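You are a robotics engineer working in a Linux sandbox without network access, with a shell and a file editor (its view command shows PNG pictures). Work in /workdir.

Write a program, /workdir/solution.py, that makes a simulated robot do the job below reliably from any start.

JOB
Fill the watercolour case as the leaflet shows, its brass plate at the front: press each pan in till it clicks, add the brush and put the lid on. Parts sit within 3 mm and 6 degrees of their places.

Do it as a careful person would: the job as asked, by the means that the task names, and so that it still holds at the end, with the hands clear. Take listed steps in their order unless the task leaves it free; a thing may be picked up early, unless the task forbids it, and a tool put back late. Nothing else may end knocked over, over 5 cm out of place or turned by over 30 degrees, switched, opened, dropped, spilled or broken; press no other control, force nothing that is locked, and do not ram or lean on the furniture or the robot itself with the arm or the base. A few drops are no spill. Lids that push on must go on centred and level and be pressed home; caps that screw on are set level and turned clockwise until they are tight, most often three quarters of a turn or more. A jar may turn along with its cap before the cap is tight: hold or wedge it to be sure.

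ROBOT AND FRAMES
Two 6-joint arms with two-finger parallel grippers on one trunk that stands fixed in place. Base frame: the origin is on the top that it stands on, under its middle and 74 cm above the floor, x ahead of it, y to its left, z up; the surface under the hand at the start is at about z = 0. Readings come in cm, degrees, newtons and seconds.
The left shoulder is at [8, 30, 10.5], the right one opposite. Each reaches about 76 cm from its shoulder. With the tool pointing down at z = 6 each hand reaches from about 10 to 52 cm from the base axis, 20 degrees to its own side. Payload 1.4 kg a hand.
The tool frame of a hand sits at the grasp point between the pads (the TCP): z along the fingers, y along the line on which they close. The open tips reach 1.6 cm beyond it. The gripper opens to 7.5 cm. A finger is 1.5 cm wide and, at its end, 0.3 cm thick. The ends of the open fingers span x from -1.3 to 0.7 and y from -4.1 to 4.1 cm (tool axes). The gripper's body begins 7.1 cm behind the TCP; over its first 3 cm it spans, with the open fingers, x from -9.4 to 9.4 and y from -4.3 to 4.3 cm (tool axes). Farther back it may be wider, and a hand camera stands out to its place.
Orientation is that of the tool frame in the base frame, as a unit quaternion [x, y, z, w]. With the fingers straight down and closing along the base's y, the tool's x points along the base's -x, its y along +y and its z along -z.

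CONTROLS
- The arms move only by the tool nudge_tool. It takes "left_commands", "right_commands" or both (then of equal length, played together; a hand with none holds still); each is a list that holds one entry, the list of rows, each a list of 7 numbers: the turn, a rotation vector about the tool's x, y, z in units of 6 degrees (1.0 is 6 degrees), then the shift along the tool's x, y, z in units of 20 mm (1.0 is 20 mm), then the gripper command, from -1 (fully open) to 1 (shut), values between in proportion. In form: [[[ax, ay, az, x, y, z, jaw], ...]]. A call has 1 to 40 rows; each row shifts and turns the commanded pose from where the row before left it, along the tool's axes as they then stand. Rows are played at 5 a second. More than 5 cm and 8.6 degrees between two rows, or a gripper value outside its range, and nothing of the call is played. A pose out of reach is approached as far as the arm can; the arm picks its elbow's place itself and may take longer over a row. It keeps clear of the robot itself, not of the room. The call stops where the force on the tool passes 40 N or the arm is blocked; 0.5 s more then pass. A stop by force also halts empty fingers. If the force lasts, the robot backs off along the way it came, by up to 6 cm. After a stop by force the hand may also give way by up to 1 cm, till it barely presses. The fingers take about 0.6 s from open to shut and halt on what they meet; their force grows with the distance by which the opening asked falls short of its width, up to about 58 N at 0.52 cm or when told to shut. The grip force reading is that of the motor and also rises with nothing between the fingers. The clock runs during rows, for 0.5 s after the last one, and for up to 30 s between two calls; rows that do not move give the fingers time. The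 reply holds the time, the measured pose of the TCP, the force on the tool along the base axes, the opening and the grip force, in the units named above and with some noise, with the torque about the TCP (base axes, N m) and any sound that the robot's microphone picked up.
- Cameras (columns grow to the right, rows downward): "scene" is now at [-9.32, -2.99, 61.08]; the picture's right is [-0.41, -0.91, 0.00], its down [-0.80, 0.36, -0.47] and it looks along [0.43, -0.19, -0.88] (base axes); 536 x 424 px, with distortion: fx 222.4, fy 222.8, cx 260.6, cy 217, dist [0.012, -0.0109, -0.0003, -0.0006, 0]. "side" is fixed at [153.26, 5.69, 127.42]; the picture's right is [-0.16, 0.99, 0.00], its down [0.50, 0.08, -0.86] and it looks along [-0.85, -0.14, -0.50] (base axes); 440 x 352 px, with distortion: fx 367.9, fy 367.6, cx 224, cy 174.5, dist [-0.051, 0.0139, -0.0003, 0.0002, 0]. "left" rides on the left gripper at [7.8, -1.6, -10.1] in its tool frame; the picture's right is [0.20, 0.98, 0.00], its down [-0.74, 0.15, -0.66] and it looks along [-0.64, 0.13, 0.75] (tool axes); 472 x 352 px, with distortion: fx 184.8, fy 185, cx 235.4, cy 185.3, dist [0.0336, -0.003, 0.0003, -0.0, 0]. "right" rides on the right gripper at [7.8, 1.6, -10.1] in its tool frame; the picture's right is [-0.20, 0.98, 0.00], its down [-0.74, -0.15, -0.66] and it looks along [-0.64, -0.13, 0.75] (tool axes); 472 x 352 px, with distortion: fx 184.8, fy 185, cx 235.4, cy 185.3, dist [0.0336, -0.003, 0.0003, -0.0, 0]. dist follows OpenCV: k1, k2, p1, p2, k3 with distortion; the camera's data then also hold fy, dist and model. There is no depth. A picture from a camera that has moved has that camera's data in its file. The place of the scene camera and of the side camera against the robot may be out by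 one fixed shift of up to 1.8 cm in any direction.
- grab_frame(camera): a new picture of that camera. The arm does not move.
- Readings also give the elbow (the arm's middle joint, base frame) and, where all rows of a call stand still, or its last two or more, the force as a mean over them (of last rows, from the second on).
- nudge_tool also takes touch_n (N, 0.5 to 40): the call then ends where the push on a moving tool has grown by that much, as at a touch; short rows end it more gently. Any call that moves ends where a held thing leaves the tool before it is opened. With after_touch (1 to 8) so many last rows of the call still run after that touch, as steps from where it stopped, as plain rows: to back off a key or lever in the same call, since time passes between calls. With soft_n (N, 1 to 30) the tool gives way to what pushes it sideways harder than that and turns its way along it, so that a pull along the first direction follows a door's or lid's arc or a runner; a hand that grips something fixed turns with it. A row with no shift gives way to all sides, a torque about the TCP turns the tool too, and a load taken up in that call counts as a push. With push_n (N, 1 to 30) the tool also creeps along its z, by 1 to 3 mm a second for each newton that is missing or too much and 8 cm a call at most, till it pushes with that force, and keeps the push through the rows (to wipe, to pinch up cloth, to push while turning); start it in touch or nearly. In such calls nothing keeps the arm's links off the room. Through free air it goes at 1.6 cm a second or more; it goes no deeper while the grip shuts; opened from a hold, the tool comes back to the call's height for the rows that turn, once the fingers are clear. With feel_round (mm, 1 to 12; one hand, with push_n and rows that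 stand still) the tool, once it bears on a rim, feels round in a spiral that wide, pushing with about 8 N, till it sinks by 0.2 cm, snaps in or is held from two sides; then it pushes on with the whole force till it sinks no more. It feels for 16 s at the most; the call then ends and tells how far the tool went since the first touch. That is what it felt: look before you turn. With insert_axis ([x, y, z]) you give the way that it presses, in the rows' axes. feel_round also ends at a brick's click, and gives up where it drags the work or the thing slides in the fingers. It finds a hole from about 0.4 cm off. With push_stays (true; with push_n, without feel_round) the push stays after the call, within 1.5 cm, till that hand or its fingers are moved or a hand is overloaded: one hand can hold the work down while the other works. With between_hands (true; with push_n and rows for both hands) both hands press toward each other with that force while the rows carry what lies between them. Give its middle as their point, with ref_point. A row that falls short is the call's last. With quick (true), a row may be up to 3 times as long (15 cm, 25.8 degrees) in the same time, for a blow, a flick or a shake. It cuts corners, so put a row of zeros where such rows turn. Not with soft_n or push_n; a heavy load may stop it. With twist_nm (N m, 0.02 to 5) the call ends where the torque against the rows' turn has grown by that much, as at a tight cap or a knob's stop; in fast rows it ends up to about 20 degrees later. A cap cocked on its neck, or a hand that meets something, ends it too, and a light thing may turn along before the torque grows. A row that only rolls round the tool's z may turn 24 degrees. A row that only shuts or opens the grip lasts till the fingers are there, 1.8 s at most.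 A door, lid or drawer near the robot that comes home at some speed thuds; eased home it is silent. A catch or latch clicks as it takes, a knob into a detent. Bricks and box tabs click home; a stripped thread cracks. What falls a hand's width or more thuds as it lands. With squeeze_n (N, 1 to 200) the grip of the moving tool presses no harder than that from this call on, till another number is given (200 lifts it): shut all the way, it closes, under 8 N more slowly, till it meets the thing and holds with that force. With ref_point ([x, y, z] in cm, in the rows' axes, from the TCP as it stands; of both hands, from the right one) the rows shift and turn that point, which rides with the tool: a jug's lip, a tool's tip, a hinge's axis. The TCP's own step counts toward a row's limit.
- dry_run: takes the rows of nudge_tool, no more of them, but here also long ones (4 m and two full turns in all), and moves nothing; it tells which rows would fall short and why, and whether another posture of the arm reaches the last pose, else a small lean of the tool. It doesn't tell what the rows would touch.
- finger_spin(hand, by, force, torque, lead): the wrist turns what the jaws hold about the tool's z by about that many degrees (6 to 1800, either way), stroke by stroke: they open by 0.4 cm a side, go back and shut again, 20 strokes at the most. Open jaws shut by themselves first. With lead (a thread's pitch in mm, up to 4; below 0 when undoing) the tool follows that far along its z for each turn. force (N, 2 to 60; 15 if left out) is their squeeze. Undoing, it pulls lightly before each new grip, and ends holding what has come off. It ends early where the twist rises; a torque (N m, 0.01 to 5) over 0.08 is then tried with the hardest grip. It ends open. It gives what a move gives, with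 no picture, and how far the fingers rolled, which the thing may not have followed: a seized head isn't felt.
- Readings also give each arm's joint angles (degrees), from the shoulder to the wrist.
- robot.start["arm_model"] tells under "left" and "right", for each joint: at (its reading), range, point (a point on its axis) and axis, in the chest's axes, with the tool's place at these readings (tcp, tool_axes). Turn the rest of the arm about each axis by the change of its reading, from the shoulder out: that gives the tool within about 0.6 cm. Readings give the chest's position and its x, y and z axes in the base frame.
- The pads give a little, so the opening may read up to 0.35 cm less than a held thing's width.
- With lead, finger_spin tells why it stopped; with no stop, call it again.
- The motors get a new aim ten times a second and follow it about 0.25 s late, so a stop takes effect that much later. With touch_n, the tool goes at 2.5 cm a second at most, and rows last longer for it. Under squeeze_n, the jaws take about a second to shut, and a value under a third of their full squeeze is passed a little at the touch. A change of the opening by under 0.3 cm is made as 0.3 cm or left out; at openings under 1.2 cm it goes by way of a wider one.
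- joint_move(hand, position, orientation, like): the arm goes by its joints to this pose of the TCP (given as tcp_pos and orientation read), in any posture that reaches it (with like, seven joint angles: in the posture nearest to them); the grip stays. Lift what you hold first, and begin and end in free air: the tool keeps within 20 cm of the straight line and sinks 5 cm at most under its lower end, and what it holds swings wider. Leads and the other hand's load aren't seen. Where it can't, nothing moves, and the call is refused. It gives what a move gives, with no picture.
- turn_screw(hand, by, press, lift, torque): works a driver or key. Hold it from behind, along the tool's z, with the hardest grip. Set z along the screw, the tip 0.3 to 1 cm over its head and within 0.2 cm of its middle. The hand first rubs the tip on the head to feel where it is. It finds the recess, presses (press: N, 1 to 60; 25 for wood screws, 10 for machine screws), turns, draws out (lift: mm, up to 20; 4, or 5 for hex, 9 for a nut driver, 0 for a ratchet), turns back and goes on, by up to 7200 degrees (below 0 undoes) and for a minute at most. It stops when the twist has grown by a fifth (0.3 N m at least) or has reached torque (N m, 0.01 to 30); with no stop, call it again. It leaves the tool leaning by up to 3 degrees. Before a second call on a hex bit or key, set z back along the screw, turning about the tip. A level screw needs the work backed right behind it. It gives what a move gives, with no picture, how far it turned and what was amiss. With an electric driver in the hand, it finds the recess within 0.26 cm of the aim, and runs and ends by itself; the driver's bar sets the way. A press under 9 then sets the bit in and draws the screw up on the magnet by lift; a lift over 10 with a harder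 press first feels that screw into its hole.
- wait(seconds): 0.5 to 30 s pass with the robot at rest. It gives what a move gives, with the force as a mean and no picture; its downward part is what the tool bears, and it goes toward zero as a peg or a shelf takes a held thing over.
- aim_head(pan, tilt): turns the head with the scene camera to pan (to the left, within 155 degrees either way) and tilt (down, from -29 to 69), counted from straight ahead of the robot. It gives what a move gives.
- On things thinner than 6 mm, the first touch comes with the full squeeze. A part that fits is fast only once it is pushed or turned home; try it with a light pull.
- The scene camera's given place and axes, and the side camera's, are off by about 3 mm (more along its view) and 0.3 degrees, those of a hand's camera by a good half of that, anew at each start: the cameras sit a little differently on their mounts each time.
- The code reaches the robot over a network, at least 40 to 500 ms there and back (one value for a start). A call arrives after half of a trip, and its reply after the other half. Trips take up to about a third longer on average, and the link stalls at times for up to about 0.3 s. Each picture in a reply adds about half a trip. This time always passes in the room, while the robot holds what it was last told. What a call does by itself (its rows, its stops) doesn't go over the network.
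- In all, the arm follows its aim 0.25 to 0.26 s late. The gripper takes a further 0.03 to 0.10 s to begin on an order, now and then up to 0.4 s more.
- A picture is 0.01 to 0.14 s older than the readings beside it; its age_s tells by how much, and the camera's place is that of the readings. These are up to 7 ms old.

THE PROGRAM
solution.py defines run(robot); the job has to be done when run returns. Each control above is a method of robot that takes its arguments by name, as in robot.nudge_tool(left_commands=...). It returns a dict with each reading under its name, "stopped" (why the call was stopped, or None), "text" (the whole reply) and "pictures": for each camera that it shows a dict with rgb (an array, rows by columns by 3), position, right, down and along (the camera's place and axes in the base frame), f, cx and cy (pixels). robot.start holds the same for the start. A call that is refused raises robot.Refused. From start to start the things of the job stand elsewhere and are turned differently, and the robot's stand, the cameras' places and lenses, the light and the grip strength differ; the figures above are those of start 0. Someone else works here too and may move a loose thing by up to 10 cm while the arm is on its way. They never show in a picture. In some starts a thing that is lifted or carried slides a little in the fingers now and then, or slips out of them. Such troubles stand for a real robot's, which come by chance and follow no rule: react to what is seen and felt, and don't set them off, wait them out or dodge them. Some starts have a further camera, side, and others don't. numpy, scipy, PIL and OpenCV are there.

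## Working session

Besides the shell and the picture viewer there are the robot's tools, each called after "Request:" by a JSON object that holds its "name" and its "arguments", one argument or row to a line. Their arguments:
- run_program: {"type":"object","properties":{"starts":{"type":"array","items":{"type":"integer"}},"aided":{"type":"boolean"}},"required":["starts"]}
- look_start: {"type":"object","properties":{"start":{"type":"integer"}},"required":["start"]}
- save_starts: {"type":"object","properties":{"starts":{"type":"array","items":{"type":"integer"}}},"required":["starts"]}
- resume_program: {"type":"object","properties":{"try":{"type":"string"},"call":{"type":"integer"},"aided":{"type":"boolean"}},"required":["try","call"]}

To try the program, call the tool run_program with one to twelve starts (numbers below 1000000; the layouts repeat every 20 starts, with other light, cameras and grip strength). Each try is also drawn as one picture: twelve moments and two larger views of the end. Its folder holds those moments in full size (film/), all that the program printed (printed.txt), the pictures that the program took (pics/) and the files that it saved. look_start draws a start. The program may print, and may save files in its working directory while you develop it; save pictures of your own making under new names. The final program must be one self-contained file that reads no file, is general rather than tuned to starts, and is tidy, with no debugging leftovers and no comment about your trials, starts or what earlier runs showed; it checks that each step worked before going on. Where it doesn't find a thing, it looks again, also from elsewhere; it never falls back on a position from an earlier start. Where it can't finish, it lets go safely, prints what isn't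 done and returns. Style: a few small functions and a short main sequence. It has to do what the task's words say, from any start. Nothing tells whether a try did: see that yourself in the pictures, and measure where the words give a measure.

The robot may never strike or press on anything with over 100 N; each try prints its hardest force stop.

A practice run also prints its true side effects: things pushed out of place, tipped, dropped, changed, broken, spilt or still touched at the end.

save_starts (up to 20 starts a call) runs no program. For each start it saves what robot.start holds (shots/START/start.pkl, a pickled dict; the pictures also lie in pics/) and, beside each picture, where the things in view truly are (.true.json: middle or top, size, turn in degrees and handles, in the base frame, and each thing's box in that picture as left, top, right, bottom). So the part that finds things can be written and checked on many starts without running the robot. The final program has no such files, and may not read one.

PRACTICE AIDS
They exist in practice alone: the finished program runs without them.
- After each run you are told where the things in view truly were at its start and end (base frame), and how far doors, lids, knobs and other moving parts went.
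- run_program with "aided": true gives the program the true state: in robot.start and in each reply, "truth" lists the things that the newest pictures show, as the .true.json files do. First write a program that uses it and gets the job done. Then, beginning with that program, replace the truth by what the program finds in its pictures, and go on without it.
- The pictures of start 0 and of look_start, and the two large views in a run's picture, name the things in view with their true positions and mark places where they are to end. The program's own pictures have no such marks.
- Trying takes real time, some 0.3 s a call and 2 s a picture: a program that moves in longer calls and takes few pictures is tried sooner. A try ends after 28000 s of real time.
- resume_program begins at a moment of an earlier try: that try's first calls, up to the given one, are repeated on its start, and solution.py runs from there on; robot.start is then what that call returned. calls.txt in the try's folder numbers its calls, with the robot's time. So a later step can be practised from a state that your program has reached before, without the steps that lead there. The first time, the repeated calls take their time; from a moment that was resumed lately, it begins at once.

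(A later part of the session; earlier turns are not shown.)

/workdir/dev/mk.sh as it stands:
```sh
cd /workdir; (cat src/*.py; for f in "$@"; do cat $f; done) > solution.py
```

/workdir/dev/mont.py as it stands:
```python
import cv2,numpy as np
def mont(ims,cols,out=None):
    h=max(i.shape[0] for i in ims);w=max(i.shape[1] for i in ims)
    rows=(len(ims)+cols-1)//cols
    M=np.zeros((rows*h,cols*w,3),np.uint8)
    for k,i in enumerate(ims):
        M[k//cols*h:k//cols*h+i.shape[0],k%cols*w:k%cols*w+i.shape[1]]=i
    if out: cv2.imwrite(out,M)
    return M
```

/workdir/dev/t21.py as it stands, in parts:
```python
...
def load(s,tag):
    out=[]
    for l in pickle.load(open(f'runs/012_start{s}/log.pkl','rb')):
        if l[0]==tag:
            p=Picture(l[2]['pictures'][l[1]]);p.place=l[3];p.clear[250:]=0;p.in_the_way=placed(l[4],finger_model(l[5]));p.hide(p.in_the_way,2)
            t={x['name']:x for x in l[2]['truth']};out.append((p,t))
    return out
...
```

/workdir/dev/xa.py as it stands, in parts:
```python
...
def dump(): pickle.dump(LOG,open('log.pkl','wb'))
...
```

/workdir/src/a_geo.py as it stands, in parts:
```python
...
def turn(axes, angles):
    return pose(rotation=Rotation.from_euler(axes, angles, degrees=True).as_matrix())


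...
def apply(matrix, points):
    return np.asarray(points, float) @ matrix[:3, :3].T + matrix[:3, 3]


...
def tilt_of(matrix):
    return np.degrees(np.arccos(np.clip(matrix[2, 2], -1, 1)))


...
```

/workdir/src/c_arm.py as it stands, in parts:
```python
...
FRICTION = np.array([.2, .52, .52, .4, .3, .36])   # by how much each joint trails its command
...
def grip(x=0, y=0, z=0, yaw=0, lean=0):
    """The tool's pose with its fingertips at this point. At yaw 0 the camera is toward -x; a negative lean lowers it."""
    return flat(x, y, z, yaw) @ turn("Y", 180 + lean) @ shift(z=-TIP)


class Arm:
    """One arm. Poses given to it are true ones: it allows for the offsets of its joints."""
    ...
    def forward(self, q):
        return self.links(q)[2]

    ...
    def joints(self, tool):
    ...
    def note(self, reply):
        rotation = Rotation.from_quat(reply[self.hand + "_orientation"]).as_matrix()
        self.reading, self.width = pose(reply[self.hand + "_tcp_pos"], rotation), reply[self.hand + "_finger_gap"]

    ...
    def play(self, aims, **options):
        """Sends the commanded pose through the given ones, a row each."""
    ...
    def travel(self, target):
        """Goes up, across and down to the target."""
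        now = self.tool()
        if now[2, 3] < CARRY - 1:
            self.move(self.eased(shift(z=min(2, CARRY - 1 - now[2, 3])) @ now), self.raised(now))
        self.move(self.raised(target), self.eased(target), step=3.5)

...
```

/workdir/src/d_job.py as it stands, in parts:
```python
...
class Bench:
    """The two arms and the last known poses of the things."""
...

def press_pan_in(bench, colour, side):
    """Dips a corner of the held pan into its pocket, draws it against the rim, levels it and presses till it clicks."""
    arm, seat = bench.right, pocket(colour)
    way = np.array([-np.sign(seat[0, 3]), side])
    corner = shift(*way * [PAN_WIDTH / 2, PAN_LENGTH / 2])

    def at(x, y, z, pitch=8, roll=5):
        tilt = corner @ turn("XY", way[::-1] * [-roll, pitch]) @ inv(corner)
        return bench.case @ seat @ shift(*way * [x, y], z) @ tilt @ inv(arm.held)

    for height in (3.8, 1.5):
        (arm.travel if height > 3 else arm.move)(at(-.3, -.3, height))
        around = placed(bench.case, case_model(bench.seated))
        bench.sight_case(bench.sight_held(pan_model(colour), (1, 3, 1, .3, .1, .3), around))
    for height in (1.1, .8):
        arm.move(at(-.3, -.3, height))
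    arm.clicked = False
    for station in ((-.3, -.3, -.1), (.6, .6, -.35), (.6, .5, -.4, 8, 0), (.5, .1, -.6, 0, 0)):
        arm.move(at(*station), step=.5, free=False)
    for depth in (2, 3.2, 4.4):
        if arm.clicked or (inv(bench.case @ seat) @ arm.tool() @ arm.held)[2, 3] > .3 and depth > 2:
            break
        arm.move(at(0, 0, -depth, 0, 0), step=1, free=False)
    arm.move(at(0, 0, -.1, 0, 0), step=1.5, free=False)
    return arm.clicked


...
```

```bash
cd /workdir; for r in 016_start10 016_start12 016_start16 016_start2; do echo == $r; grep -v 'look \|miss' runs/$r/trace.txt | grep '> take_pan\|> press_pan\|< press_pan\|snap\|^  # truth\|bring' | cut -c1-110 | sed 's/^ *# //' | awk '{printf "%s ; ", $0} /^</ {print ""}' | sed 's/take_pan [0-9]* //; s/press_pan_in//g; s/right n[0-9]* *//; s/truth//; s/(\[[^]]*1.9\], -[0-9.]*, 0)//; s/.heard: snap.//' | cut -c1-230; done
```

```text
== 016_start10
> yellow [-0.17 0.00 2.59 | 180.0 t174.0] ; >  25 yellow 1 ; 38 t65.1 p[36.0, -10.42, 3.24] F[-0.9, 0.2, 17.5] g4.29 [] ;  ([36.1, -11.2, 2.2], -95.0, 0)  ; <  True ; 
> bring_pan_near 43 white ; > white [0.00 0.17 2.59 | 90.0 t174.0] ; > take_pan 60 white [-0.17 0.00 2.59 | 180.0 t174.0] ; >  73 white 1 ; 86 t140.2 p[36.18, -6.58, 3.41] F[-1.6, -0.9, 17.0] g4.29 [] ;  ([36.3, -7.4, 2.2], -95.0,
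> bring_pan_near 91 orange ; > orange [-0.00 -0.17 2.59 | -90.0 t174.0] ; > take_pan 113 orange [-0.17 0.00 2.59 | 180.0 t174.0] ; >  124 orange 1 ; 137 t219.9 p[35.81, -14.47, 3.34] F[1.0, 2.2, 18.8] g4.29 [] ;  ([35.8, -15.0, 2.
> purple [-0.17 0.00 2.59 | 180.0 t174.0] ; >  157 purple 1 ; 170 t272.4 p[35.06, -26.05, 3.55] F[-0.9, 2.5, 22.7] g4.29 [] ;  ([35.0, -26.4, 2.2], -94.0, 0) ([31.8, -16.6, 2.0], -94.0, 0) ; <  True ; 
> red [-0.55 0.00 2.50 | 180.0 t160.0] ; >  187 red 1 ;  ([35.5, -18.8, 2.5], -94.0, 1)  ; <  False ; 
>  202 red -1 ;  ([35.5, -18.8, 2.4], -95.0, 2)  ; <  False ; 
>  217 red 1 ;  ([35.5, -18.9, 2.5], -94.0, 2)  ; <  False ; 
>  232 red -1 ;  ([35.5, -18.8, 2.5], -94.0, 2)  ; <  False ; 
  ([31.8, -16.6, 1.9], -94.0, 0) ; > red [0.17 -0.00 2.59 | -0.0 t174.0] ; >  263 red 1 ; 275 t433.5 p[35.61, -18.07, 3.29] F[0.8, 2.1, 14.7] g4.29 [] ; truth ([35.5, -18.8, 2.2], -94.0, 2) ([31.8, -16.6, 1.9], -94.0, 0) ; <  True
> pink [-0.55 0.00 2.50 | 180.0 t160.0] ; >  295 pink 1 ; 307 t484.6 p[35.41, -22.62, 3.47] F[1.0, -1.1, 17.3] g4.29 [] ;  ([35.3, -22.5, 2.2], -95.0, 1)  ; <  True ; 
> bring_pan_near 312 blue ; > blue [0.00 0.17 2.59 | 90.0 t174.0] ; > take_pan 330 blue [0.17 -0.00 2.59 | -0.0 t174.0] ; >  342 blue 1 ; 355 t558.4 p[28.59, -6.12, 3.49] F[-0.7, -1.8, 18.5] g4.29 [] ;  ([28.8, -6.9, 2.2], -94.0, 
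> bring_pan_near 360 green ; > green [0.00 0.17 2.59 | 90.0 t174.0] ; > take_pan 378 green [0.17 -0.00 2.59 | -0.0 t174.0] ; >  393 green 1 ; 406 t636.8 p[28.11, -13.96, 3.47] F[-1.8, -1.1, 24.4] g4.29 [] ;  ([28.2, -14.4, 2.2], -
> bring_pan_near 411 teal ; > teal [0.00 0.17 2.59 | 90.0 t174.0] ; > take_pan 427 teal [-0.17 0.00 2.59 | 180.0 t174.0] ; >  442 teal 1 ; 455 t712.6 p[28.3, -9.61, 3.85] F[-0.3, -0.1, 21.9] g4.29 [] ;  ([28.5, -10.6, 2.2], -95.0,
> black [-0.17 0.00 2.59 | 180.0 t174.0] ; >  469 black 1 ; 483 t758.9 p[27.18, -25.47, 2.86] F[-2.4, 2.6, 37.5] g4.29 [] ;  ([27.4, -25.8, 2.2], -94.0, 0)  ; <  True ; 
> bring_pan_near 490 grey ; > grey [0.00 0.17 2.59 | 90.0 t174.0] ; > take_pan 513 grey [-0.17 0.00 2.59 | 180.0 t174.0] ; >  527 grey 1 ; 539 t848.1 p[27.68, -21.58, 3.56] F[0.1, 1.1, 20.8] g4.29 [] ;  ([27.7, -22.0, 2.2], -93.0,
> bring_pan_near 544 brown ; > brown [0.00 0.17 2.59 | 90.0 t174.0] ; > take_pan 564 brown [0.17 -0.00 2.59 | -0.0 t174.0] ; >  573 brown 1 ; 585 t918.9 p[27.91, -17.42, 3.53] F[1.9, 1.8, 17.9] g4.29 [] ;  ([27.9, -18.2, 2.2], -94
== 016_start12
> yellow [-0.17 0.00 2.59 | 180.0 t174.0] ; >  43 yellow 1 ; 55 t102.1 p[35.56, -21.63, 3.73] F[-0.4, -1.2, 16.3] g4.29 [] ;  ([35.4, -22.3, 2.2], -92.0, 0)  ; <  True ; 
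> white [-0.17 0.00 2.59 | 180.0 t174.0] ; >  75 white 1 ;  ([35.5, -18.5, 2.4], -92.0, 0)  ; <  False ; 
>  90 white -1 ;  ([35.5, -18.5, 2.4], -92.0, 1)  ; <  False ; 
>  105 white 1 ;  ([35.5, -18.4, 2.4], -92.0, 1)  ; <  False ; 
>  120 white -1 ;  ([35.9, -18.5, 2.6], -92.0, 1)  ; <  False ; 
  ([31.3, -27.8, 1.9], -92.0, 0) ; > white [-0.17 0.00 2.59 | 180.0 t174.0] ; >  151 white 1 ; 164 t274.9 p[35.65, -17.54, 3.59] F[0.2, 0.6, 21.9] g4.29 [] ; truth ([35.5, -18.4, 2.2], -92.0, 1) ([31.3, -27.8, 1.9], -92.0, 0) ; < 
> bring_pan_near 169 orange ; > orange [-0.00 -0.17 2.59 | -90.0 t174.0] ; > take_pan 191 orange [-0.17 0.00 2.59 | 180.0 t174.0] ; >  203 orange 1 ; 216 t361.7 p[35.46, -25.59, 3.82] F[-1.6, 1.1, 25.1] g4.29 [] ;  ([35.2, -26.0, 
> purple [-0.17 0.00 2.59 | 180.0 t174.0] ; >  233 purple 1 ; 245 t410.3 p[35.09, -37.7, 3.92] F[1.5, 1.1, 17.6] g4.29 [] ;  ([34.9, -37.4, 2.2], -92.0, 1)  ; <  True ; 
> red [0.17 -0.00 2.59 | -0.0 t174.0] ; >  259 red 1 ;  ([35.1, -29.8, 2.3], 88.0, 1)  ; <  False ; 
>  274 red -1 ;  ([35.1, -29.8, 2.3], 89.0, 1)  ; <  False ; 
>  289 red 1 ; 301 t499.1 p[35.37, -29.49, 3.91] F[-0.8, 2.9, 16.9] g4.29 [] ;  ([35.1, -29.8, 2.2], 88.0, 0)  ; <  True ; 
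> pink [-0.17 0.00 2.59 | 180.0 t174.0] ; >  321 pink 1 ; 333 t552.8 p[35.26, -33.72, 4.12] F[-0.3, 2.2, 16.6] g4.29 [] ;  ([35.0, -33.6, 2.2], -92.0, 0)  ; <  True ; 
> bring_pan_near 338 blue ; > blue [0.17 -0.00 2.59 | -0.0 t174.0] ; > take_pan 354 blue [-0.17 0.00 2.59 | 180.0 t174.0] ; >  366 blue 1 ; 378 t629.3 p[27.94, -17.21, 3.98] F[-0.5, -1.3, 19.8] g4.29 [] ;  ([27.9, -18.2, 2.2], -92
> bring_pan_near 383 teal ; > teal [0.17 -0.00 2.59 | -0.0 t174.0] ; > take_pan 401 teal [-0.17 0.00 2.59 | 180.0 t174.0] ; >  411 teal 1 ; 423 t705.4 p[27.89, -21.31, 4.03] F[-2.3, -2.6, 20.1] g4.29 [] ;  ([27.8, -22.0, 2.2], -92
> green [-0.17 0.00 2.59 | 180.0 t174.0] ; >  443 green 1 ; 455 t759.1 p[27.82, -25.37, 3.77] F[-2.9, -2.0, 21.1] g4.29 [] ;  ([27.6, -25.8, 2.2], -93.0, 1)  ; <  True ; 
> black [-0.17 0.00 2.59 | 180.0 t174.0] ; >  472 black 1 ; 484 t809.2 p[27.36, -37.6, 3.99] F[1.5, 4.2, 21.8] g4.29 [] ;  ([27.3, -37.2, 2.2], -92.0, 0)  ; <  True ; 
> bring_pan_near 491 brown ; > brown [-0.00 -0.17 2.59 | -90.0 t174.0] ; > take_pan 513 brown [-0.17 0.00 2.59 | 180.0 t174.0] ; >  525 brown 1 ; 538 t901.6 p[27.56, -29.42, 3.66] F[-5.0, 2.6, 28.4] g4.29 [] ;  ([27.5, -29.6, 2.2]
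> bring_pan_near 545 grey ; > grey [0.00 0.17 2.59 | 90.0 t174.0] ; TROUBLE bring_pan_near stopped in row 10 (left hand): the held thing left the tool; the commanded pose i ; > take_pan 566 grey [-0.17 0.00 2.59 | 180.0 t174.0] ; 
== 016_start16
> yellow [0.17 -0.00 2.59 | -0.0 t174.0] ; >  42 yellow 1 ; 54 t91.8 p[28.02, -15.3, 3.38] F[-1.1, -0.4, 16.9] g4.3 [] ;  ([28.4, -14.7, 2.2], 104.0, 0)  ; <  True ; 
> white [0.17 -0.00 2.59 | -0.0 t174.0] ; >  73 white 1 ;  ([27.5, -11.0, 2.5], -75.0, 3)  ; <  False ; 
>  88 white -1 ; 101 t156.6 p[27.12, -11.53, 3.16] F[0.4, -0.2, 22.6] g4.29 [] ;  ([27.5, -11.0, 2.5], -76.0, 1)  ; <  True ; 
> bring_pan_near 106 orange ; > orange [-0.00 -0.17 2.59 | -90.0 t174.0] ; > take_pan 123 orange [-0.17 0.00 2.59 | 180.0 t174.0] ; >  132 orange 1 ; 144 t228.7 p[28.94, -18.81, 3.44] F[-1.9, -1.1, 18.3] g4.29 [] ;  ([29.4, -18.4,
> purple [0.17 -0.00 2.59 | -0.0 t174.0] ; >  161 purple 1 ; 175 t275.9 p[31.63, -30.13, 2.74] F[-7.0, 3.7, 32.8] g4.3 [] ;  ([32.3, -29.4, 2.2], -75.0, 1) ([26.1, -21.2, 2.0], -75.0, 0) ; <  True ; 
> pink [0.17 -0.00 2.59 | -0.0 t174.0] ; >  192 pink 1 ; 206 t322.0 p[30.53, -26.02, 2.94] F[-4.9, 4.1, 37.0] g4.3 [] ;  ([31.3, -25.7, 2.2], -76.0, 0)  ; <  True ; 
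> red [0.17 -0.00 2.59 | -0.0 t174.0] ; >  223 red 1 ;  ([30.3, -22.1, 2.3], -76.0, 3)  ; <  False ; 
>  238 red -1 ;  ([30.3, -22.1, 2.3], -75.0, 2)  ; <  False ; 
>  253 red 1 ;  ([30.3, -22.1, 2.3], -75.0, 3)  ; <  False ; 
>  268 red -1 ; 280 t422.2 p[29.91, -22.57, 3.15] F[-0.7, 2.4, 19.8] g4.3 [] ;  ([30.3, -22.0, 2.2], -75.0, 1)  ; <  True ; 
> green [0.17 -0.00 2.59 | -0.0 t174.0] ; >  299 green 1 ; 311 t468.6 p[21.57, -20.85, 3.34] F[-1.3, -1.8, 21.1] g4.29 [] ;  ([22.0, -20.3, 2.2], -76.0, 0)  ; <  True ; 
> blue [0.17 -0.00 2.59 | -0.0 t174.0] ; >  327 blue 1 ; 339 t511.7 p[19.69, -13.5, 3.49] F[1.4, -2.4, 20.9] g4.29 [] ;  ([20.1, -12.9, 2.2], -76.0, 0)  ; <  True ; 
> teal [0.36 -0.00 2.56 | -0.0 t167.0] ; > take_pan 347 teal [0.36 -0.00 2.56 | -0.0 t167.0] ; > take_pan 350 teal [0.36 -0.00 2.56 | -0.0 t167.0] ; > take_pan 353 teal [0.36 -0.00 2.56 | -0.0 t167.0] ; > take_pan 356 teal [0.36 -
== 016_start2
> yellow [0.17 -0.00 2.59 | -0.0 t174.0] ; >  28 yellow 1 ; 41 t68.3 p[38.95, -9.11, 3.7] F[1.6, 2.5, 15.7] g4.29 [] ;  ([39.2, -10.0, 2.2], 87.0, 0)  ; <  True ; 
> bring_pan_near 46 white ; > white [0.00 0.17 2.59 | 90.0 t174.0] ; > take_pan 65 white [-0.17 0.00 2.59 | 180.0 t174.0] ; >  77 white 1 ;  ([39.6, -5.9, 3.1], -95.0, 17)  ; <  False ; 
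>  92 white -1 ;  ([39.4, -6.2, 2.9], -95.0, 18)  ; <  False ; 
>  107 white 1 ; 
```

```bash
cd /workdir; sed -n 1,40p dev/dv.py; cat > dev/t32.py <<'E'
import re,pickle,sys,glob
exec(open('dev/dv.py').read())
for run in sys.argv[1:]:
    L=open(f'runs/{run}/trace.txt').read().split('\n');print('==',run)
    for i,l in enumerate(L):
        m=re.search(r'> press_pan_in (\d+) (\w+)',l)
        if not m: continue
        j=i+1
        while not re.search('< press_pan_in|TROUBLE',L[j]): j+=1
        blk=L[i:j+1]
        looks=[int(re.search(r'look (\d+)',b).group(1)) for b in blk if '# look' in b]
        if len(looks)<2: continue
        d=pickle.load(open(f'runs/{run}/log/{looks[1]}.pkl','rb'))
        T=inv(d['held']);tips=apply(T,[(x,y,1.6) for x in(-.48,.67) for y in(-2.3,2.3)])
        F=[float(re.search(r'F\[[^]]*, ([-\d.]+)\]',b).group(1)) for b in blk if ' F[' in b]
        tr=[b for b in blk if 'truth' in b]
        print(m.group(2).ljust(7),'tipz %.2f'%tips[:,2].min(),'tipx %.2f'%tips[:,0].mean(),'lean %.1f'%tilt_of(T@turn('X',180)),'Fmax',max(F),blk[-1].split()[-1],tr[0].split('(')[1][:30] if tr else '')
E
python3 dev/t32.py 016_start10 016_start12 016_start16 016_start2
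```

```text
import sys,pickle,json,time,os
for f in sorted(os.listdir('/workdir/src')):
    if f[0]<'x': exec(compile(open('/workdir/src/'+f).read(),f,'exec'))
from mont import mont
np.set_printoptions(precision=2,suppress=True,linewidth=200)
def rd(r,h): return pose(r[h+'_tcp_pos'],Rotation.from_quat(r[h+'_orientation']).as_matrix())
def draw(pic,z=2,crop=None,text='',flip=True,dots=None):
    im=cv2.resize(np.uint8(np.clip(pic.rgb[...,::-1],0,255)),None,fx=z,fy=z,interpolation=cv2.INTER_CUBIC)
    for D in (dots if dots is not None else [DEBUG]):
        if D:
            for p,w in zip(D[0],D[1]): cv2.circle(im,tuple(np.rint((p+.5)*z-.5).astype(int).tolist()),1,(0,255,0) if w>.15 else (0,0,255),-1)
    if crop is not None: im=cv2.getRectSubPix(im,(int(crop[2]*z),int(crop[3]*z)),(float(crop[0]*z),float(crop[1]*z)))
    if flip: im=im[::-1,::-1].copy()
    cv2.putText(im,text,(5,22),0,.7,(0,255,255),2);return im
def start(s): return pickle.load(open(f'/workdir/shots/{s}/start.pkl','rb'))
def truth(s):
    t={}
    for c in ('scene','left','right','side'):
        p=f'/workdir/shots/{s}/pics/000_{c}.true.json'
        if os.path.exists(p):
            for x in json.load(open(p))['things']: t[x['name']]=x
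    return t
def refine(items,make,g,keys,iters=4,play=(3,3,3,2,2,2),spacing=.25,sg=.3):
    """items: [pic,pose,around]; returns refined geometry. The prior on poses stays at the first guess."""
    g=dict(g);first=[i[1] for i in items]
    for it in range(iters):
        H=np.eye(len(keys))/sg**2;b=np.zeros(len(keys));qs=[]
        for item,T0 in zip(items,first):
            pic,T,ar=item[:3];S=make(g,item);T,q=fit(pic,T0,S,play,ar,(8,3,3),spacing);item[1]=T;qs.append(q)
            if q<.3: continue
            px,w,r,own,n=DEBUG;P=edge_points(S,spacing)[0]
            from scipy.spatial import cKDTree
            idx=cKDTree(P).query(own)[1];u=pic.project(apply(T,own))
            pr=lambda T,P:((pic.project(apply(T,P))-u)*n).sum(1)
            Jp=np.stack([pr(T@twist(e),own)*1e3 for e in np.eye(6)*1e-3],1);Jg=[]
            for k in keys:
                P2=edge_points(make({**g,k:g[k]+1e-6},item),spacing)[0]
                if len(P2)!=len(P): P2=2*P-edge_points(make({**g,k:g[k]-1e-6},item),spacing)[0]
                Jg.append(pr(T,own+(P2-P)[idx]*1e3)*1e3)
            Jg=np.array(Jg).T;W=w[:,None];Pr=np.diag(1/np.square(play))
== 016_start10
yellow  tipz 0.85 tipx -0.01 lean 5.0 Fmax 17.5 True [36.1, -11.2, 2.2], -95.0, 0) 
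white   tipz 0.63 tipx -0.23 lean 6.7 Fmax 17.0 True [36.3, -7.4, 2.2], -95.0, 1) 
orange  tipz 0.89 tipx 0.08 lean 5.0 Fmax 18.8 True [35.8, -15.0, 2.2], -94.0, 0) 
purple  tipz 1.26 tipx 0.19 lean 3.5 Fmax 22.7 True [35.0, -26.4, 2.2], -94.0, 0) 
red     tipz 0.62 tipx 0.05 lean 16.9 Fmax 30.1 False [35.5, -18.8, 2.5], -94.0, 1) 
red     tipz 0.50 tipx -0.05 lean 15.2 Fmax 29.4 False [35.5, -18.8, 2.4], -95.0, 2) 
red     tipz 0.69 tipx 0.12 lean 16.2 Fmax 28.8 False [35.5, -18.9, 2.5], -94.0, 2) 
red     tipz 0.42 tipx -0.11 lean 13.8 Fmax 28.6 False [35.5, -18.8, 2.5], -94.0, 2) 
red     tipz 0.88 tipx -0.00 lean 3.4 Fmax 14.7 True [35.5, -18.8, 2.2], -94.0, 2) 
pink    tipz 0.74 tipx 0.20 lean 16.9 Fmax 17.3 True [35.3, -22.5, 2.2], -95.0, 1) 
blue    tipz 0.94 tipx 0.09 lean 3.8 Fmax 18.5 True [28.8, -6.9, 2.2], -94.0, 0) 
green   tipz 0.95 tipx 0.28 lean 3.5 Fmax 24.4 True [28.2, -14.4, 2.2], -94.0, 0) 
teal    tipz 1.33 tipx -0.20 lean 5.7 Fmax 21.9 True [28.5, -10.6, 2.2], -95.0, 1) 
black   tipz 0.96 tipx 0.26 lean 2.6 Fmax 37.5 True [27.4, -25.8, 2.2], -94.0, 0) 
grey    tipz 0.94 tipx 0.20 lean 3.1 Fmax 20.8 True [27.7, -22.0, 2.2], -93.0, 1) 
brown   tipz 1.10 tipx -0.02 lean 3.9 Fmax 17.9 True [27.9, -18.2, 2.2], -94.0, 0) 
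== 016_start12
yellow  tipz 0.85 tipx 0.11 lean 5.5 Fmax 16.3 True [35.4, -22.3, 2.2], -92.0, 0) 
white   tipz 0.36 tipx -0.16 lean 6.2 Fmax 29.3 False [35.5, -18.5, 2.4], -92.0, 0) 
white   tipz 0.29 tipx -0.19 lean 5.5 Fmax 28.7 False [35.5, -18.5, 2.4], -92.0, 1) 
white   tipz 0.33 tipx -0.16 lean 5.6 Fmax 30.5 False [35.5, -18.4, 2.4], -92.0, 1) 
white   tipz 0.27 tipx -0.18 lean 5.1 Fmax 28.0 False [35.9, -18.5, 2.6], -92.0, 1) 
white   tipz 0.88 tipx 0.18 lean 4.0 Fmax 21.9 True [35.5, -18.4, 2.2], -92.0, 1) 
orange  tipz 0.96 tipx 0.04 lean 5.1 Fmax 25.1 True [35.2, -26.0, 2.2], -92.0, 0) 
purple  tipz 0.91 tipx 0.05 lean 4.5 Fmax 17.6 True [34.9, -37.4, 2.2], -92.0, 1) 
red     tipz 0.91 tipx -0.05 lean 4.7 Fmax 31.0 False [35.1, -29.8, 2.3], 88.0, 1) 
red     tipz 0.92 tipx -0.04 lean 4.0 Fmax 32.2 False [35.1, -29.8, 2.3], 89.0, 1) 
red     tipz 0.91 tipx -0.05 lean 3.7 Fmax 16.9 True [35.1, -29.8, 2.2], 88.0, 0) 
pink    tipz 0.98 tipx -0.01 lean 2.9 Fmax 16.6 True [35.0, -33.6, 2.2], -92.0, 0) 
blue    tipz 1.02 tipx 0.09 lean 4.4 Fmax 19.8 True [27.9, -18.2, 2.2], -92.0, 0) 
teal    tipz 1.04 tipx 0.11 lean 5.2 Fmax 20.1 True [27.8, -22.0, 2.2], -92.0, 0) 
green   tipz 0.74 tipx 0.17 lean 4.7 Fmax 21.1 True [27.6, -25.8, 2.2], -93.0, 1) 
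black   tipz 1.01 tipx 0.09 lean 4.4 Fmax 21.8 True [27.3, -37.2, 2.2], -92.0, 0) 
brown   tipz 1.01 tipx 0.08 lean 4.6 Fmax 28.4 True [27.5, -29.6, 2.2], -92.0, 0) 
grey    tipz 1.17 tipx 0.28 lean 4.0 Fmax 21.8 True [27.4, -33.3, 2.2], -92.0, 1) 
== 016_start16
yellow  tipz 0.82 tipx 0.15 lean 4.2 Fmax 16.9 True [28.4, -14.7, 2.2], 104.0, 0) 
white   tipz 0.67 tipx 0.06 lean 1.8 Fmax 28.9 False [27.5, -11.0, 2.5], -75.0, 3) 
white   tipz 0.46 tipx 0.13 lean 5.2 Fmax 22.6 True [27.5, -11.0, 2.5], -76.0, 1) 
orange  tipz 0.93 tipx -0.03 lean 4.4 Fmax 18.3 True [29.4, -18.4, 2.2], 104.0, 0) 
purple  tipz 0.84 tipx 0.45 lean 2.6 Fmax 32.8 True [32.3, -29.4, 2.2], -75.0, 1) 
pink    tipz 0.94 tipx -0.15 lean 3.9 Fmax 37.0 True [31.3, -25.7, 2.2], -76.0, 0) 
red     tipz 0.68 tipx 0.10 lean 3.0 Fmax 37.1 False [30.3, -22.1, 2.3], -76.0, 3) 
red     tipz 0.70 tipx 0.12 lean 2.8 Fmax 34.5 False [30.3, -22.1, 2.3], -75.0, 2) 
red     tipz 0.76 tipx 0.16 lean 2.2 Fmax 35.6 False [30.3, -22.1, 2.3], -75.0, 3) 
red     tipz 0.70 tipx 0.12 lean 2.6 Fmax 19.8 True [30.3, -22.0, 2.2], -75.0, 1) 
green   tipz 0.96 tipx 0.15 lean 3.8 Fmax 21.1 True [22.0, -20.3, 2.2], -76.0, 0) 
blue    tipz 0.88 tipx 0.06 lean 4.2 Fmax 20.9 True [20.1, -12.9, 2.2], -76.0, 0) 
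== 016_start2
yellow  tipz 0.89 tipx -0.08 lean 4.6 Fmax 15.7 True [39.2, -10.0, 2.2], 87.0, 0) 
white   tipz 0.81 tipx -0.40 lean 10.7 Fmax 17.3 False [39.6, -5.9, 3.1], -95.0, 17) 
white   tipz 1.16 tipx -0.26 lean 11.8 Fmax 17.8 False [39.4, -6.2, 2.9], -95.0, 18) 
white   tipz 1.09 tipx -0.27 lean 12.4 Fmax 11.1 one 
```

```bash
cd /workdir; cat > dev/t33.py <<'E'
import pickle,sys
exec(open('dev/dv.py').read())
class R: pass
A=Arm.__new__(Arm);A.base=np.array([6,-30,10.5])
for run in sys.argv[1:]:
    M=[m for m in pickle.load(open(f'runs/{run}/moves.pkl','rb')) if m[1]=='right' and m[2]]
    print('==',run,len(M))
    for j in range(6):
        X=[];Y=[]
        for n,h,free,q0,a0,goal,aim,q,sag in M:
            lead=aim[j]-goal[j]-sag[j]
            if abs(q[j]-q0[j])<.3 or abs(abs(lead)-FRICTION[j])>.03: continue
            r=(np.hypot(*(A.forward(q)[:2,3]-A.base[:2]))-30)/10;s=np.sign(lead)
            X.append([1,r,s,s*r]);Y.append(aim[j]-q[j])
        X=np.array(X);Y=np.array(Y);w=np.ones(len(Y))
        for _ in range(10):
            c=np.linalg.lstsq(X*w[:,None],Y*w,rcond=None)[0];e=Y-X@c;w=1/np.sqrt(1+(e/.2)**2)
        print(j,len(Y),c,'mad %.2f'%np.median(abs(e)),'p90 %.2f'%np.quantile(abs(e),.9),'step mad %.2f'%np.median(abs(np.diff(e))))
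E
python3 dev/t33.py 016_start10 016_start12 016_start16 016_start2 015_start4 015_start5
```

```text
== 016_start10 235
0 101 [-0.16 -0.06  0.13 -0.01] mad 0.15 p90 0.41 step mad 0.13
1 167 [ 0.09 -0.12  0.56  0.15] mad 0.21 p90 0.78 step mad 0.27
2 219 [-0.35  0.13  0.51  0.02] mad 0.26 p90 0.99 step mad 0.35
3 218 [ 0.06 -0.    0.31 -0.03] mad 0.20 p90 0.61 step mad 0.28
4 122 [-0.07 -0.01  0.34 -0.06] mad 0.11 p90 0.31 step mad 0.13
5 153 [-0.11 -0.05  0.32 -0.04] mad 0.14 p90 0.40 step mad 0.16
== 016_start12 252
0 117 [-1.74 -0.08  0.34 -0.13] mad 0.51 p90 2.82 step mad 0.38
1 170 [ 2.13 -0.55  0.77  0.46] mad 0.69 p90 2.30 step mad 0.47
2 216 [-3.41 -0.84  0.55  0.5 ] mad 1.05 p90 2.66 step mad 0.44
3 224 [0.54 0.75 0.32 0.38] mad 0.32 p90 1.06 step mad 0.28
4 115 [-0.14 -0.05  0.32 -0.05] mad 0.14 p90 0.38 step mad 0.18
5 165 [-1.89 -0.07  0.48 -0.21] mad 0.39 p90 2.60 step mad 0.37
== 016_start16 165
0 68 [0.01 0.01 0.27 0.04] mad 0.10 p90 0.21 step mad 0.13
1 112 [-0.26 -0.08  0.54  0.18] mad 0.20 p90 0.45 step mad 0.22
2 142 [0.15 0.12 0.51 0.01] mad 0.17 p90 0.48 step mad 0.20
3 142 [-0.06 -0.1   0.43 -0.02] mad 0.12 p90 0.39 step mad 0.17
4 72 [-0.01 -0.06  0.32 -0.12] mad 0.10 p90 0.36 step mad 0.14
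5 92 [-0.01  0.06  0.29 -0.  ] mad 0.11 p90 0.28 step mad 0.17
== 016_start2 47
0 23 [0.05 0.04 0.08 0.07] mad 0.08 p90 0.24 step mad 0.11
1 30 [-0.18  0.24  0.58  0.3 ] mad 0.11 p90 0.47 step mad 0.13
2 39 [ 0.27 -0.92  0.    0.52] mad 0.23 p90 0.74 step mad 0.38
3 41 [ 0.02  0.31  0.53 -0.08] mad 0.21 p90 0.54 step mad 0.26
4 19 [-0.04  0.06  0.35 -0.01] mad 0.09 p90 0.39 step mad 0.14
5 30 [ 0.15 -0.01  0.61 -0.13] mad 0.15 p90 0.26 step mad 0.24Traceback (most recent call last):
  File "/workdir/dev/t33.py", line 6, in <module>
    M=[m for m in pickle.load(open(f'runs/{run}/moves.pkl','rb')) if m[1]=='right' and m[2]]
                              ~~~~^^^^^^^^^^^^^^^^^^^^^^^^^^^^^^
FileNotFoundError: [Errno 2] No such file or directory: 'runs/015_start4/moves.pkl'
```

```bash
cd /workdir; grep -A48 '> take_pan [0-9]* red' runs/016_start10/trace.txt | head -34 | cut -c1-140; grep -h 'stopped\|the commanded pose' runs/016_start12/trace.txt | head -4 | cut -c1-420
```

```text
  # > take_pan 175 red [-0.55 0.00 2.50 | 180.0 t160.0]
176 t290.8 right n33  p[25.58, 18.54, 6.7] F[2.2, 3.7, 0.8] g5.78 
    # look 177 right [25.32 18.26 6.65 | -79.7 t160.5] off [ 0.36  0.51 -1.12  1.5   1.17  1.79]
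    # find_pan red [25.39 18.89 1.27 | 91.5 t2.3]
178 t292.8 right n4  p[25.65, 18.49, 5.64] F[3.3, 5.5, 1.5] g5.78 
    # miss [ 0.02 -0.09 -0.33]
    # look 179 right [25.38 18.30 5.42 | -88.9 t160.1] off [ 0.36  0.85 -1.38  1.59  1.17  1.83]
    # fit 4 q0.89 [25.34 18.97 1.15 | 92.0 t2.6] d [ 0.45 -0.38  0.56  0.08  0.05  0.05]
180 t294.6 right n3  p[25.59, 18.59, 5.62] F[1.3, 2.4, 0.2] g5.78 
    # miss [ 0.01 -0.06  0.5 ]
    # look 181 right [25.38 18.40 5.30 | -87.8 t160.0] off [ 0.36  0.99 -1.42  1.64  1.19  1.8 ]
    # fit 4 q0.91 [25.33 18.96 1.04 | 91.8 t2.3] d [-0.18  0.12 -0.27  0.01  0.01  0.  ]
182 t296.3 right n3  p[25.74, 18.72, 5.27] F[1.6, 4.3, 1.2] g5.78 
    # miss [0.17 0.07 0.15]
183 t297.7 right n3  p[25.46, 18.43, 4.86] F[-0.7, -1.7, -0.1] g5.78 
    # miss [-0.11 -0.23 -0.25]
184 t299.0 right n3  p[25.71, 18.91, 5.14] F[-0.8, -4.3, -1.3] g5.78 
    # miss [0.14 0.25 0.01]
185 t300.4 right n3  p[25.41, 18.43, 5.02] F[2.1, 1.3, -0.3] g5.78 
    # miss [-0.16 -0.23 -0.1 ]
186 t302.0 right n4  p[25.57, 18.73, 3.71] F[2.1, 5.6, 1.8] g5.78 
    # miss [ 0.    0.09 -0.11]
187 t303.6 right n1 {'squeeze_n': 50} p[25.59, 18.72, 3.66] F[1.8, 0.1, -1.2] g4.29 
  # < take_pan [25.33 18.96 1.04 | 91.8 t2.3]
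  # > press_pan_in 187 red 1
188 t305.6 right n6  p[25.57, 18.76, 9.09] F[-1.9, -5.1, -1.4] g4.29 
    # miss [-0.05 -0.04  0.58]
189 t309.8 right n17  p[35.3, -18.54, 7.09] F[1.0, 0.2, 1.3] g4.29 
    # look 190 right [35.19 -18.64 7.19 | -95.7 t169.1] off [ 0.36  0.99 -1.42  1.64  1.19  1.8 ]
    # fit 4 q0.83 [34.99 -18.49 4.80 | -93.7 t8.9] d [-0.07  0.95 -0.01 -0.09  0.03  0.  ]
    # fit 27 q0.87 [31.91 -16.23 -0.05 | -94.1 t0.2] d [-0.16  0.16  0.28  0.11  0.12 -0.05]
191 t311.8 right n4  p[35.61, -18.67, 5.48] F[-0.3, 0.5, 1.9] g4.29 
    # miss [ 0.03 -0.03  0.17]
    # look 192 right [35.56 -18.74 5.61 | -95.1 t170.1] off [ 0.37  1.   -1.51  1.66  1.28  1.76]
559 t937.9 left n10  p[25.1, -8.0, 5.71] F[1.4, -2.9, 1.1] g0.0 ['stopped in row 10 (left hand): the held thing left the tool; the commanded pose is now the measured one']
      # TROUBLE put_pan_down stopped in row 10 (left hand): the held thing left the tool; the commanded pose is now the measured one
    # TROUBLE bring_pan_near stopped in row 10 (left hand): the held thing left the tool; the commanded pose is now the measured one
  # TROUBLE add_pan stopped in row 10 (left hand): the held thing left the tool; the commanded pose is now the measured one
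```

```bash
cd /workdir; grep -A30 '> take_pan [0-9]* white' runs/016_start12/trace.txt | head -40 | cut -c1-140; cat dev/t31.py
```

```text
  # > take_pan 60 white [-0.17 0.00 2.59 | 180.0 t174.0]
61 t118.8 right n24  p[33.04, 3.08, 7.21] F[0.5, 0.3, 0.5] g5.81 
    # look 62 right [32.46 2.25 6.77 | -89.9 t173.8] off [-0.66  1.09 -0.77  2.88 -1.09  1.56]
    # find_pan white [33.16 0.54 0.83 | 93.0 t0.7]
63 t121.1 right n4  p[33.79, 1.12, 5.55] F[2.3, 3.6, 1.0] g5.81 
    # miss [ 0.   -0.12 -0.47]
    # look 64 right [33.11 0.28 5.15 | -87.4 t174.9] off [-0.66  0.99 -0.68  2.88 -1.1   1.54]
    # fit 4 q0.85 [33.28 0.54 0.76 | 92.8 t1.7] d [ 0.18 -1.49 -0.18  0.01 -0.14 -0.1 ]
65 t123.0 right n3  p[33.93, 1.27, 5.22] F[1.8, 3.4, 0.8] g5.81 
    # miss [0.   0.01 0.16]
    # look 66 right [33.25 0.37 4.83 | -86.9 t173.6] off [-0.65  0.85 -0.56  2.9  -1.09  1.47]
    # fit 4 q0.78 [33.22 0.52 0.77 | 93.8 t1.7] d [ 1.02 -0.05  0.9   0.03  0.03 -0.04]
67 t125.0 right n3  p[33.88, 1.34, 5.2] F[-1.3, -0.1, 0.4] g5.81 
    # miss [-0.01  0.05  0.18]
68 t126.5 right n3  p[34.04, 1.26, 5.2] F[-2.5, -2.0, -0.9] g5.81 
    # miss [ 0.14 -0.03  0.18]
69 t128.0 right n3  p[33.87, 1.47, 5.03] F[0.2, 0.5, 1.1] g5.81 
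    # miss [-0.02  0.17  0.01]
70 t129.5 right n3  p[33.66, 0.94, 4.72] F[0.1, -1.7, 0.1] g5.81 
    # miss [-0.24 -0.35 -0.27]
71 t131.2 right n4  p[34.07, 1.45, 3.93] F[-0.6, -0.3, 0.5] g5.81 
    # miss [0.17 0.15 0.2 ]
72 t132.7 right n3  p[33.77, 1.23, 3.65] F[-0.9, -0.3, 0.4] g5.81 
    # miss [-0.13 -0.07 -0.06]
73 t134.1 right n3  p[34.11, 1.39, 3.86] F[-2.4, -1.6, -0.6] g5.81 
    # miss [0.21 0.09 0.14]
74 t135.6 right n3  p[33.83, 1.51, 3.48] F[2.3, 2.1, 0.2] g5.81 
    # miss [-0.07  0.21 -0.24]
75 t137.5 right n1 {'squeeze_n': 50} p[33.75, 1.44, 3.38] F[-0.1, 0.4, 0.2] g4.29 
  # < take_pan [33.22 0.52 0.77 | 93.8 t1.7]
  # > press_pan_in 75 white 1
--
  # > take_pan 142 white [-0.17 0.00 2.59 | 180.0 t174.0]
143 t246.2 right n20  p[25.42, -3.11, 7.67] F[0.1, -0.2, 0.9] g5.89 
    # look 144 right [24.71 -4.07 7.45 | -89.9 t173.5] off [-0.68  0.68 -0.32  2.88 -1.04  1.77]
    # find_pan white [25.43 -5.93 0.96 | 90.0 t0.7]
145 t248.4 right n4  p[26.4, -5.1, 5.95] F[2.5, 2.3, 0.4] g5.89 
    # miss [ 0.23  0.04 -0.01]
    # look 146 right [25.63 -6.00 5.70 | -90.0 t174.3] off [-0.68  0.71 -0.33  2.88 -1.05  1.77]
    # fit 4 q0.72 [25.59 -5.88 0.82 | 89.4 t1.6] d [-0.17 -1.65 -0.53  0.04 -0.16 -0.13]
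from dv import *
s,a,b=sys.argv[1],int(sys.argv[2]),int(sys.argv[3])
for n,h,free,q0,a0,g,a1,q1,sag in pickle.load(open(f'runs/{s}/moves.pkl','rb')):
    if a<=n<=b: print(n,int(free),'q',q1[1:4].round(0),'want',(g-q0)[:5],'dcmd',(a1-a0)[1:4],'got',(q1-q0)[:5],'lag',(a1-q1)[1:4])
```

```bash
cd /workdir/dev; sed -i 's#runs/#/workdir/runs/#' t31.py; python3 t31.py 016_start10 178 186; python3 t31.py 016_start12 63 74; python3 t31.py 016_start16 146 160
```

```text
178 1 q [53. 44. 64.] want [ 0.15 -3.73  8.85 -7.26  2.66] dcmd [-3.2   7.9  -6.71] got [ 0.08 -4.49 11.04 -8.79  2.65] lag [-1.05  0.14 -0.02]
180 1 q [53. 44. 64.] want [ 0.08 -0.29  1.65 -1.55 -0.17] dcmd [ 0.2   0.83 -1.  ] got [-0.02 -0.63  1.18 -0.93 -0.44] lag [-0.71  0.61 -0.64]
182 1 q [53. 45. 63.] want [ 0.1  -0.38  1.75 -1.46  0.32] dcmd [ 0.34  0.48 -0.67] got [ 0.01 -0.51  1.72 -1.71  0.55] lag [-0.58  0.65 -0.39]
183 1 q [53. 45. 63.] want [ 0.09  0.13  0.04  0.25 -0.23] dcmd [ 1.17 -0.    1.05] got [ 0.09  0.07  0.64  0.34 -0.31] lag [0.52 0.   0.32]
184 1 q [53. 44. 62.] want [-0.01  0.06 -0.61 -0.09  0.08] dcmd [ 0.06 -1.65 -0.89] got [ 0.    0.26 -0.93 -0.54  0.24] lag [ 0.32 -0.71 -0.03]
185 1 q [53. 45. 64.] want [-0.01 -0.2   0.32  0.45 -0.16] dcmd [-1.24  1.36  1.25] got [ 0.   -0.18  0.4   1.05 -0.43] lag [-0.74  0.25  0.17]
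186 1 q [52. 49. 59.] want [-0.01 -0.5   3.76 -3.97  0.27] dcmd [-0.5   3.76 -4.77] got [ 0.09 -0.46  3.96 -4.39  0.59] lag [-0.78  0.05 -0.2 ]
63 1 q [35. 74. 65.] want [-2.14 -2.37  6.44 -3.51 -0.41] dcmd [-3.28  6.24 -3.44] got [-2.21 -1.13  5.64 -2.7  -0.26] lag [-0.2  -1.39  0.2 ]
65 1 q [34. 77. 62.] want [-0.17 -0.69  2.17 -2.65 -0.19] dcmd [-0.7   2.24 -2.77] got [-0.24 -1.14  2.49 -2.9  -0.42] lag [ 0.25 -1.71  0.45]
67 1 q [34. 77. 62.] want [ 0.1   0.33 -0.1   0.17  0.08] dcmd [ 1.46 -1.22  0.99] got [ 0.16  0.04 -0.06  0.11  0.13] lag [ 1.58 -2.79  1.3 ]
68 1 q [34. 76. 62.] want [-0.06  0.29 -0.04  0.06 -0.04] dcmd [ 0.29 -0.    0.06] got [-0.15  0.24 -0.37  0.26  0.21] lag [ 1.63 -2.42  1.09]
69 1 q [34. 77. 62.] want [ 0.09  0.05  0.33 -0.21 -0.25] dcmd [ 0.    1.37 -1.01] got [ 0.19 -0.01  0.38 -0.51 -0.45] lag [ 1.64 -1.43  0.59]
70 1 q [34. 77. 62.] want [-0.1   0.06 -0.05  0.3   0.2 ] dcmd [ 0.06 -0.    1.1 ] got [-0.14  0.05  0.65  0.46  0.3 ] lag [ 1.65 -2.08  1.23]
71 1 q [34. 79. 59.] want [ 0.04  0.47  1.54 -2.86 -0.1 ] dcmd [ 0.47  1.54 -3.66] got [-0.08  0.35  1.23 -2.96 -0.31] lag [ 1.77 -1.77  0.53]
72 1 q [34. 79. 59.] want [0.12 0.12 0.31 0.1  0.22] dcmd [0.12 0.31 0.9 ] got [ 0.24 -0.    0.67  0.02  0.35] lag [ 1.9  -2.13  1.41]
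73 1 q [35. 78. 59.] want [-0.12  0.12 -0.36  0.07 -0.13] dcmd [ 0.12 -1.4   0.07] got [-0.25  0.35 -1.05  0.37 -0.14] lag [ 1.67 -2.48  1.11]
74 1 q [35. 79. 59.] want [ 0.13 -0.23  0.69 -0.29  0.  ] dcmd [-1.27  1.73 -1.09] got [ 0.29  0.07  0.75 -0.74 -0.19] lag [ 0.33 -1.5   0.75]
147 1 q [ -1. 115.  64.] want [ 0.   -2.65 -7.92 10.57 -0.  ] dcmd [-3.8  -7.89 10.49] got [ 0.02 -2.76 -7.72 10.23  0.03] lag [-0.9  -0.39  0.44]
148 1 q [14. 93. 73.] want [-76.48  14.56 -21.31   8.6    4.39] dcmd [ 15.6  -21.31   8.6 ] got [-76.36  14.33 -21.42   8.59   4.3 ] lag [ 0.37 -0.28  0.45]
150 1 q [20. 92. 62.] want [106.4    6.79  -1.73 -10.43  -1.74] dcmd [  6.79  -0.69 -11.23] got [106.14   6.73  -1.59 -10.31  -1.6 ] lag [ 0.42  0.61 -0.47]
152 1 q [21. 94. 59.] want [ 0.54  1.16  2.06 -3.36 -0.27] dcmd [ 1.15  2.02 -3.35] got [ 0.47  0.87  2.47 -3.73 -0.18] lag [ 0.7   0.21 -0.11]
154 1 q [22. 95. 57.] want [ 0.27  0.46  1.31 -1.65 -0.02] dcmd [ 0.52  1.27 -1.59] got [ 0.19  0.7   1.1  -1.33 -0.15] lag [ 0.46  0.42 -0.43]
156 1 q [22. 95. 57.] want [ 0.18 -0.31  0.33 -0.48  0.22] dcmd [-1.27  0.25 -0.36] got [ 0.19 -0.14  0.19 -0.66  0.46] lag [-0.74  0.57 -0.24]
157 1 q [22. 98. 55.] want [-0.01  0.56  2.18 -2.57 -0.24] dcmd [ 1.6   2.18 -2.57] got [ 0.03  0.28  2.22 -2.4  -0.43] lag [ 0.58  0.53 -0.41]
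158 1 q [23. 98. 54.] want [-0.04  0.28 -0.04 -0.17  0.19] dcmd [ 0.28  0.   -0.17] got [ 0.1   0.46  0.18 -0.2   0.45] lag [ 0.4   0.35 -0.37]
159 1 q [23. 97. 54.] want [-0.14 -0.18 -0.22  0.04 -0.26] dcmd [-1.22 -1.26  0.  ] got [-0.26  0.04 -0.78 -0.05 -0.42] lag [-0.85 -0.12 -0.32]
160 1 q [22. 98. 54.] want [ 0.12 -0.22  0.57  0.09  0.16] dcmd [-0.22  1.61  0.84] got [ 0.21 -0.35  1.21  0.01  0.26] lag [-0.71  0.28  0.51]
```

```bash
cd /workdir; cat > dev/e11.py <<'E'
def experiment(robot):
    b=Bench(robot);a=b.right;rng=np.random.default_rng(1);out=[]
    for P in (grip(30,-20,9,80,-6),grip(33,5,9,100,-6)):
        a.travel(P);c0=a.joints(a.aim);c=c0.copy()
        for k in range(45):
            d=rng.choice([0,0,.3,.6,1,1.5,2.2],6)*np.where(rng.random(6)<.5-(c-c0)/8,1,-1);n=[1,4,8][k%3]
            q0=a.joints(a.reading);t0=robot.t
            a.play([a.forward(c+d*(i+1)/n) for i in range(n)]);c=c+d
            rec=[(robot.t-t0,a.joints(a.reading))]
            for w in ([.5],[.5,3])[k%5==0]:
                a.note(robot.wait(seconds=w));rec.append((robot.t-t0,a.joints(a.reading)))
            out.append((n,c-d,c.copy(),q0,rec))
    pickle.dump(out,open('ident.pkl','wb'))
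E
sh dev/mk.sh dev/hook.py dev/e11.py
```

```text
(no output)
```

Request:
{"name": "run_program", "arguments": {
  "starts": [10,12],
  "aided": true
}}

```text
start 10: the program ran to its end; ended at 333 s after 200 calls; force stops 0; side effects: none; picture: runs/017_start10/film.png
truly, at the start (base frame, cm): watercolour case middle [31.8, -16.6, 1.9], turned -94.0 degrees; round watercolour brush middle [30.8, -55.2, 2.2], turned -91.0 degrees; clear case lid middle [30.9, -42.5, 2.7], turned -1.0 degrees; teal watercolour pan middle [25.9, 23.9, 1.9], turned -89.0 degrees; red watercolour pan middle [26.0, 17.9, 1.9], turned -89.0 degrees; black watercolour pan middle [26.1, 11.9, 1.9], turned -89.0 degrees; yellow watercolour pan middle [26.3, 5.9, 1.9], turned -89.0 degrees; brown watercolour pan middle [34.3, 24.1, 1.9], turned -89.0 degrees; blue watercolour pan middle [34.5, 18.1, 1.9], turned -89.0 degrees; white watercolour pan middle [34.6, 12.1, 1.9], turned -89.0 degrees; purple watercolour pan middle [34.8, 6.1, 1.9], turned -89.0 degrees; orange watercolour pan middle [42.8, 24.3, 1.9], turned -89.0 degrees; grey watercolour pan middle [43.0, 18.3, 1.9], turned -89.0 degrees; green watercolour pan middle [43.1, 12.3, 1.9], turned -89.0 degrees; pink watercolour pan middle [43.3, 6.3, 1.9], turned -89.0 degrees; paint pan board middle [34.6, 15.1, 0.5], turned -89.0 degrees
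truly, at the end (base frame, cm): watercolour case middle [31.8, -16.6, 1.9], turned -94.0 degrees; round watercolour brush middle [30.8, -55.2, 2.2], turned -91.0 degrees; clear case lid middle [30.9, -42.5, 2.7], turned -1.0 degrees; teal watercolour pan middle [25.9, 23.9, 1.9], turned -89.0 degrees; red watercolour pan middle [26.0, 17.9, 1.9], turned -89.0 degrees; black watercolour pan middle [26.1, 11.9, 1.9], turned -89.0 degrees; yellow watercolour pan middle [26.3, 5.9, 1.9], turned -89.0 degrees; brown watercolour pan middle [34.3, 24.1, 1.9], turned -89.0 degrees; blue watercolour pan middle [34.5, 18.1, 1.9], turned -89.0 degrees; white watercolour pan middle [34.6, 12.1, 1.9], turned -89.0 degrees; purple watercolour pan middle [34.8, 6.1, 1.9], turned -89.0 degrees; orange watercolour pan middle [42.8, 24.3, 1.9], turned -89.0 degrees; grey watercolour pan middle [43.0, 18.3, 1.9], turned -89.0 degrees; green watercolour pan middle [43.1, 12.3, 1.9], turned -89.0 degrees; pink watercolour pan middle [43.3, 6.3, 1.9], turned -89.0 degrees; paint pan board middle [34.6, 15.1, 0.5], turned -89.0 degrees

start 12: the program ran to its end; ended at 354 s after 200 calls; force stops 0; side effects: none; picture: runs/017_start12/film.png
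truly, at the start (base frame, cm): watercolour case middle [28.8, -27.9, 1.9], turned 10.0 degrees; round watercolour brush middle [35.3, -67.1, 2.2], turned -83.0 degrees; clear case lid middle [33.7, -54.6, 2.7], turned 7.0 degrees; teal watercolour pan middle [24.9, 11.3, 1.9], turned -87.0 degrees; red watercolour pan middle [26.8, 5.2, 1.9], turned 25.0 degrees; black watercolour pan middle [25.5, -0.7, 1.9], turned -87.0 degrees; yellow watercolour pan middle [25.9, -6.7, 1.9], turned -87.0 degrees; brown watercolour pan middle [33.4, 11.7, 1.9], turned -87.0 degrees; blue watercolour pan middle [33.7, 5.8, 1.9], turned -87.0 degrees; white watercolour pan middle [34.0, -0.2, 1.9], turned -87.0 degrees; purple watercolour pan middle [34.4, -6.2, 1.9], turned -87.0 degrees; orange watercolour pan middle [42.3, 13.9, 1.9], turned -96.0 degrees; grey watercolour pan middle [42.2, 6.2, 1.9], turned -87.0 degrees; green watercolour pan middle [42.5, 0.2, 1.9], turned -87.0 degrees; pink watercolour pan middle [42.8, -5.8, 1.9], turned -87.0 degrees; watercolour case leaflet middle [61.7, -23.5, 13.3], turned -88.0 degrees
truly, at the end (base frame, cm): watercolour case middle [28.8, -27.9, 1.9], turned 10.0 degrees; round watercolour brush middle [35.3, -67.1, 2.2], turned -83.0 degrees; clear case lid middle [33.7, -54.6, 2.7], turned 7.0 degrees; teal watercolour pan middle [24.9, 11.3, 1.9], turned -87.0 degrees; red watercolour pan middle [26.8, 5.2, 1.9], turned 25.0 degrees; black watercolour pan middle [25.5, -0.7, 1.9], turned -87.0 degrees; yellow watercolour pan middle [25.9, -6.7, 1.9], turned -87.0 degrees; brown watercolour pan middle [33.4, 11.7, 1.9], turned -87.0 degrees; blue watercolour pan middle [33.7, 5.8, 1.9], turned -87.0 degrees; white watercolour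 pan middle [34.0, -0.2, 1.9], turned -87.0 degrees; purple watercolour pan middle [34.4, -6.2, 1.9], turned -87.0 degrees; orange watercolour pan middle [42.3, 13.9, 1.9], turned -96.0 degrees; grey watercolour pan middle [42.2, 6.2, 1.9], turned -87.0 degrees; green watercolour pan middle [42.5, 0.2, 1.9], turned -87.0 degrees; pink watercolour pan middle [42.8, -5.8, 1.9], turned -87.0 degrees; paint pan board middle [33.9, 2.8, 0.5], turned -87.0 degrees
```

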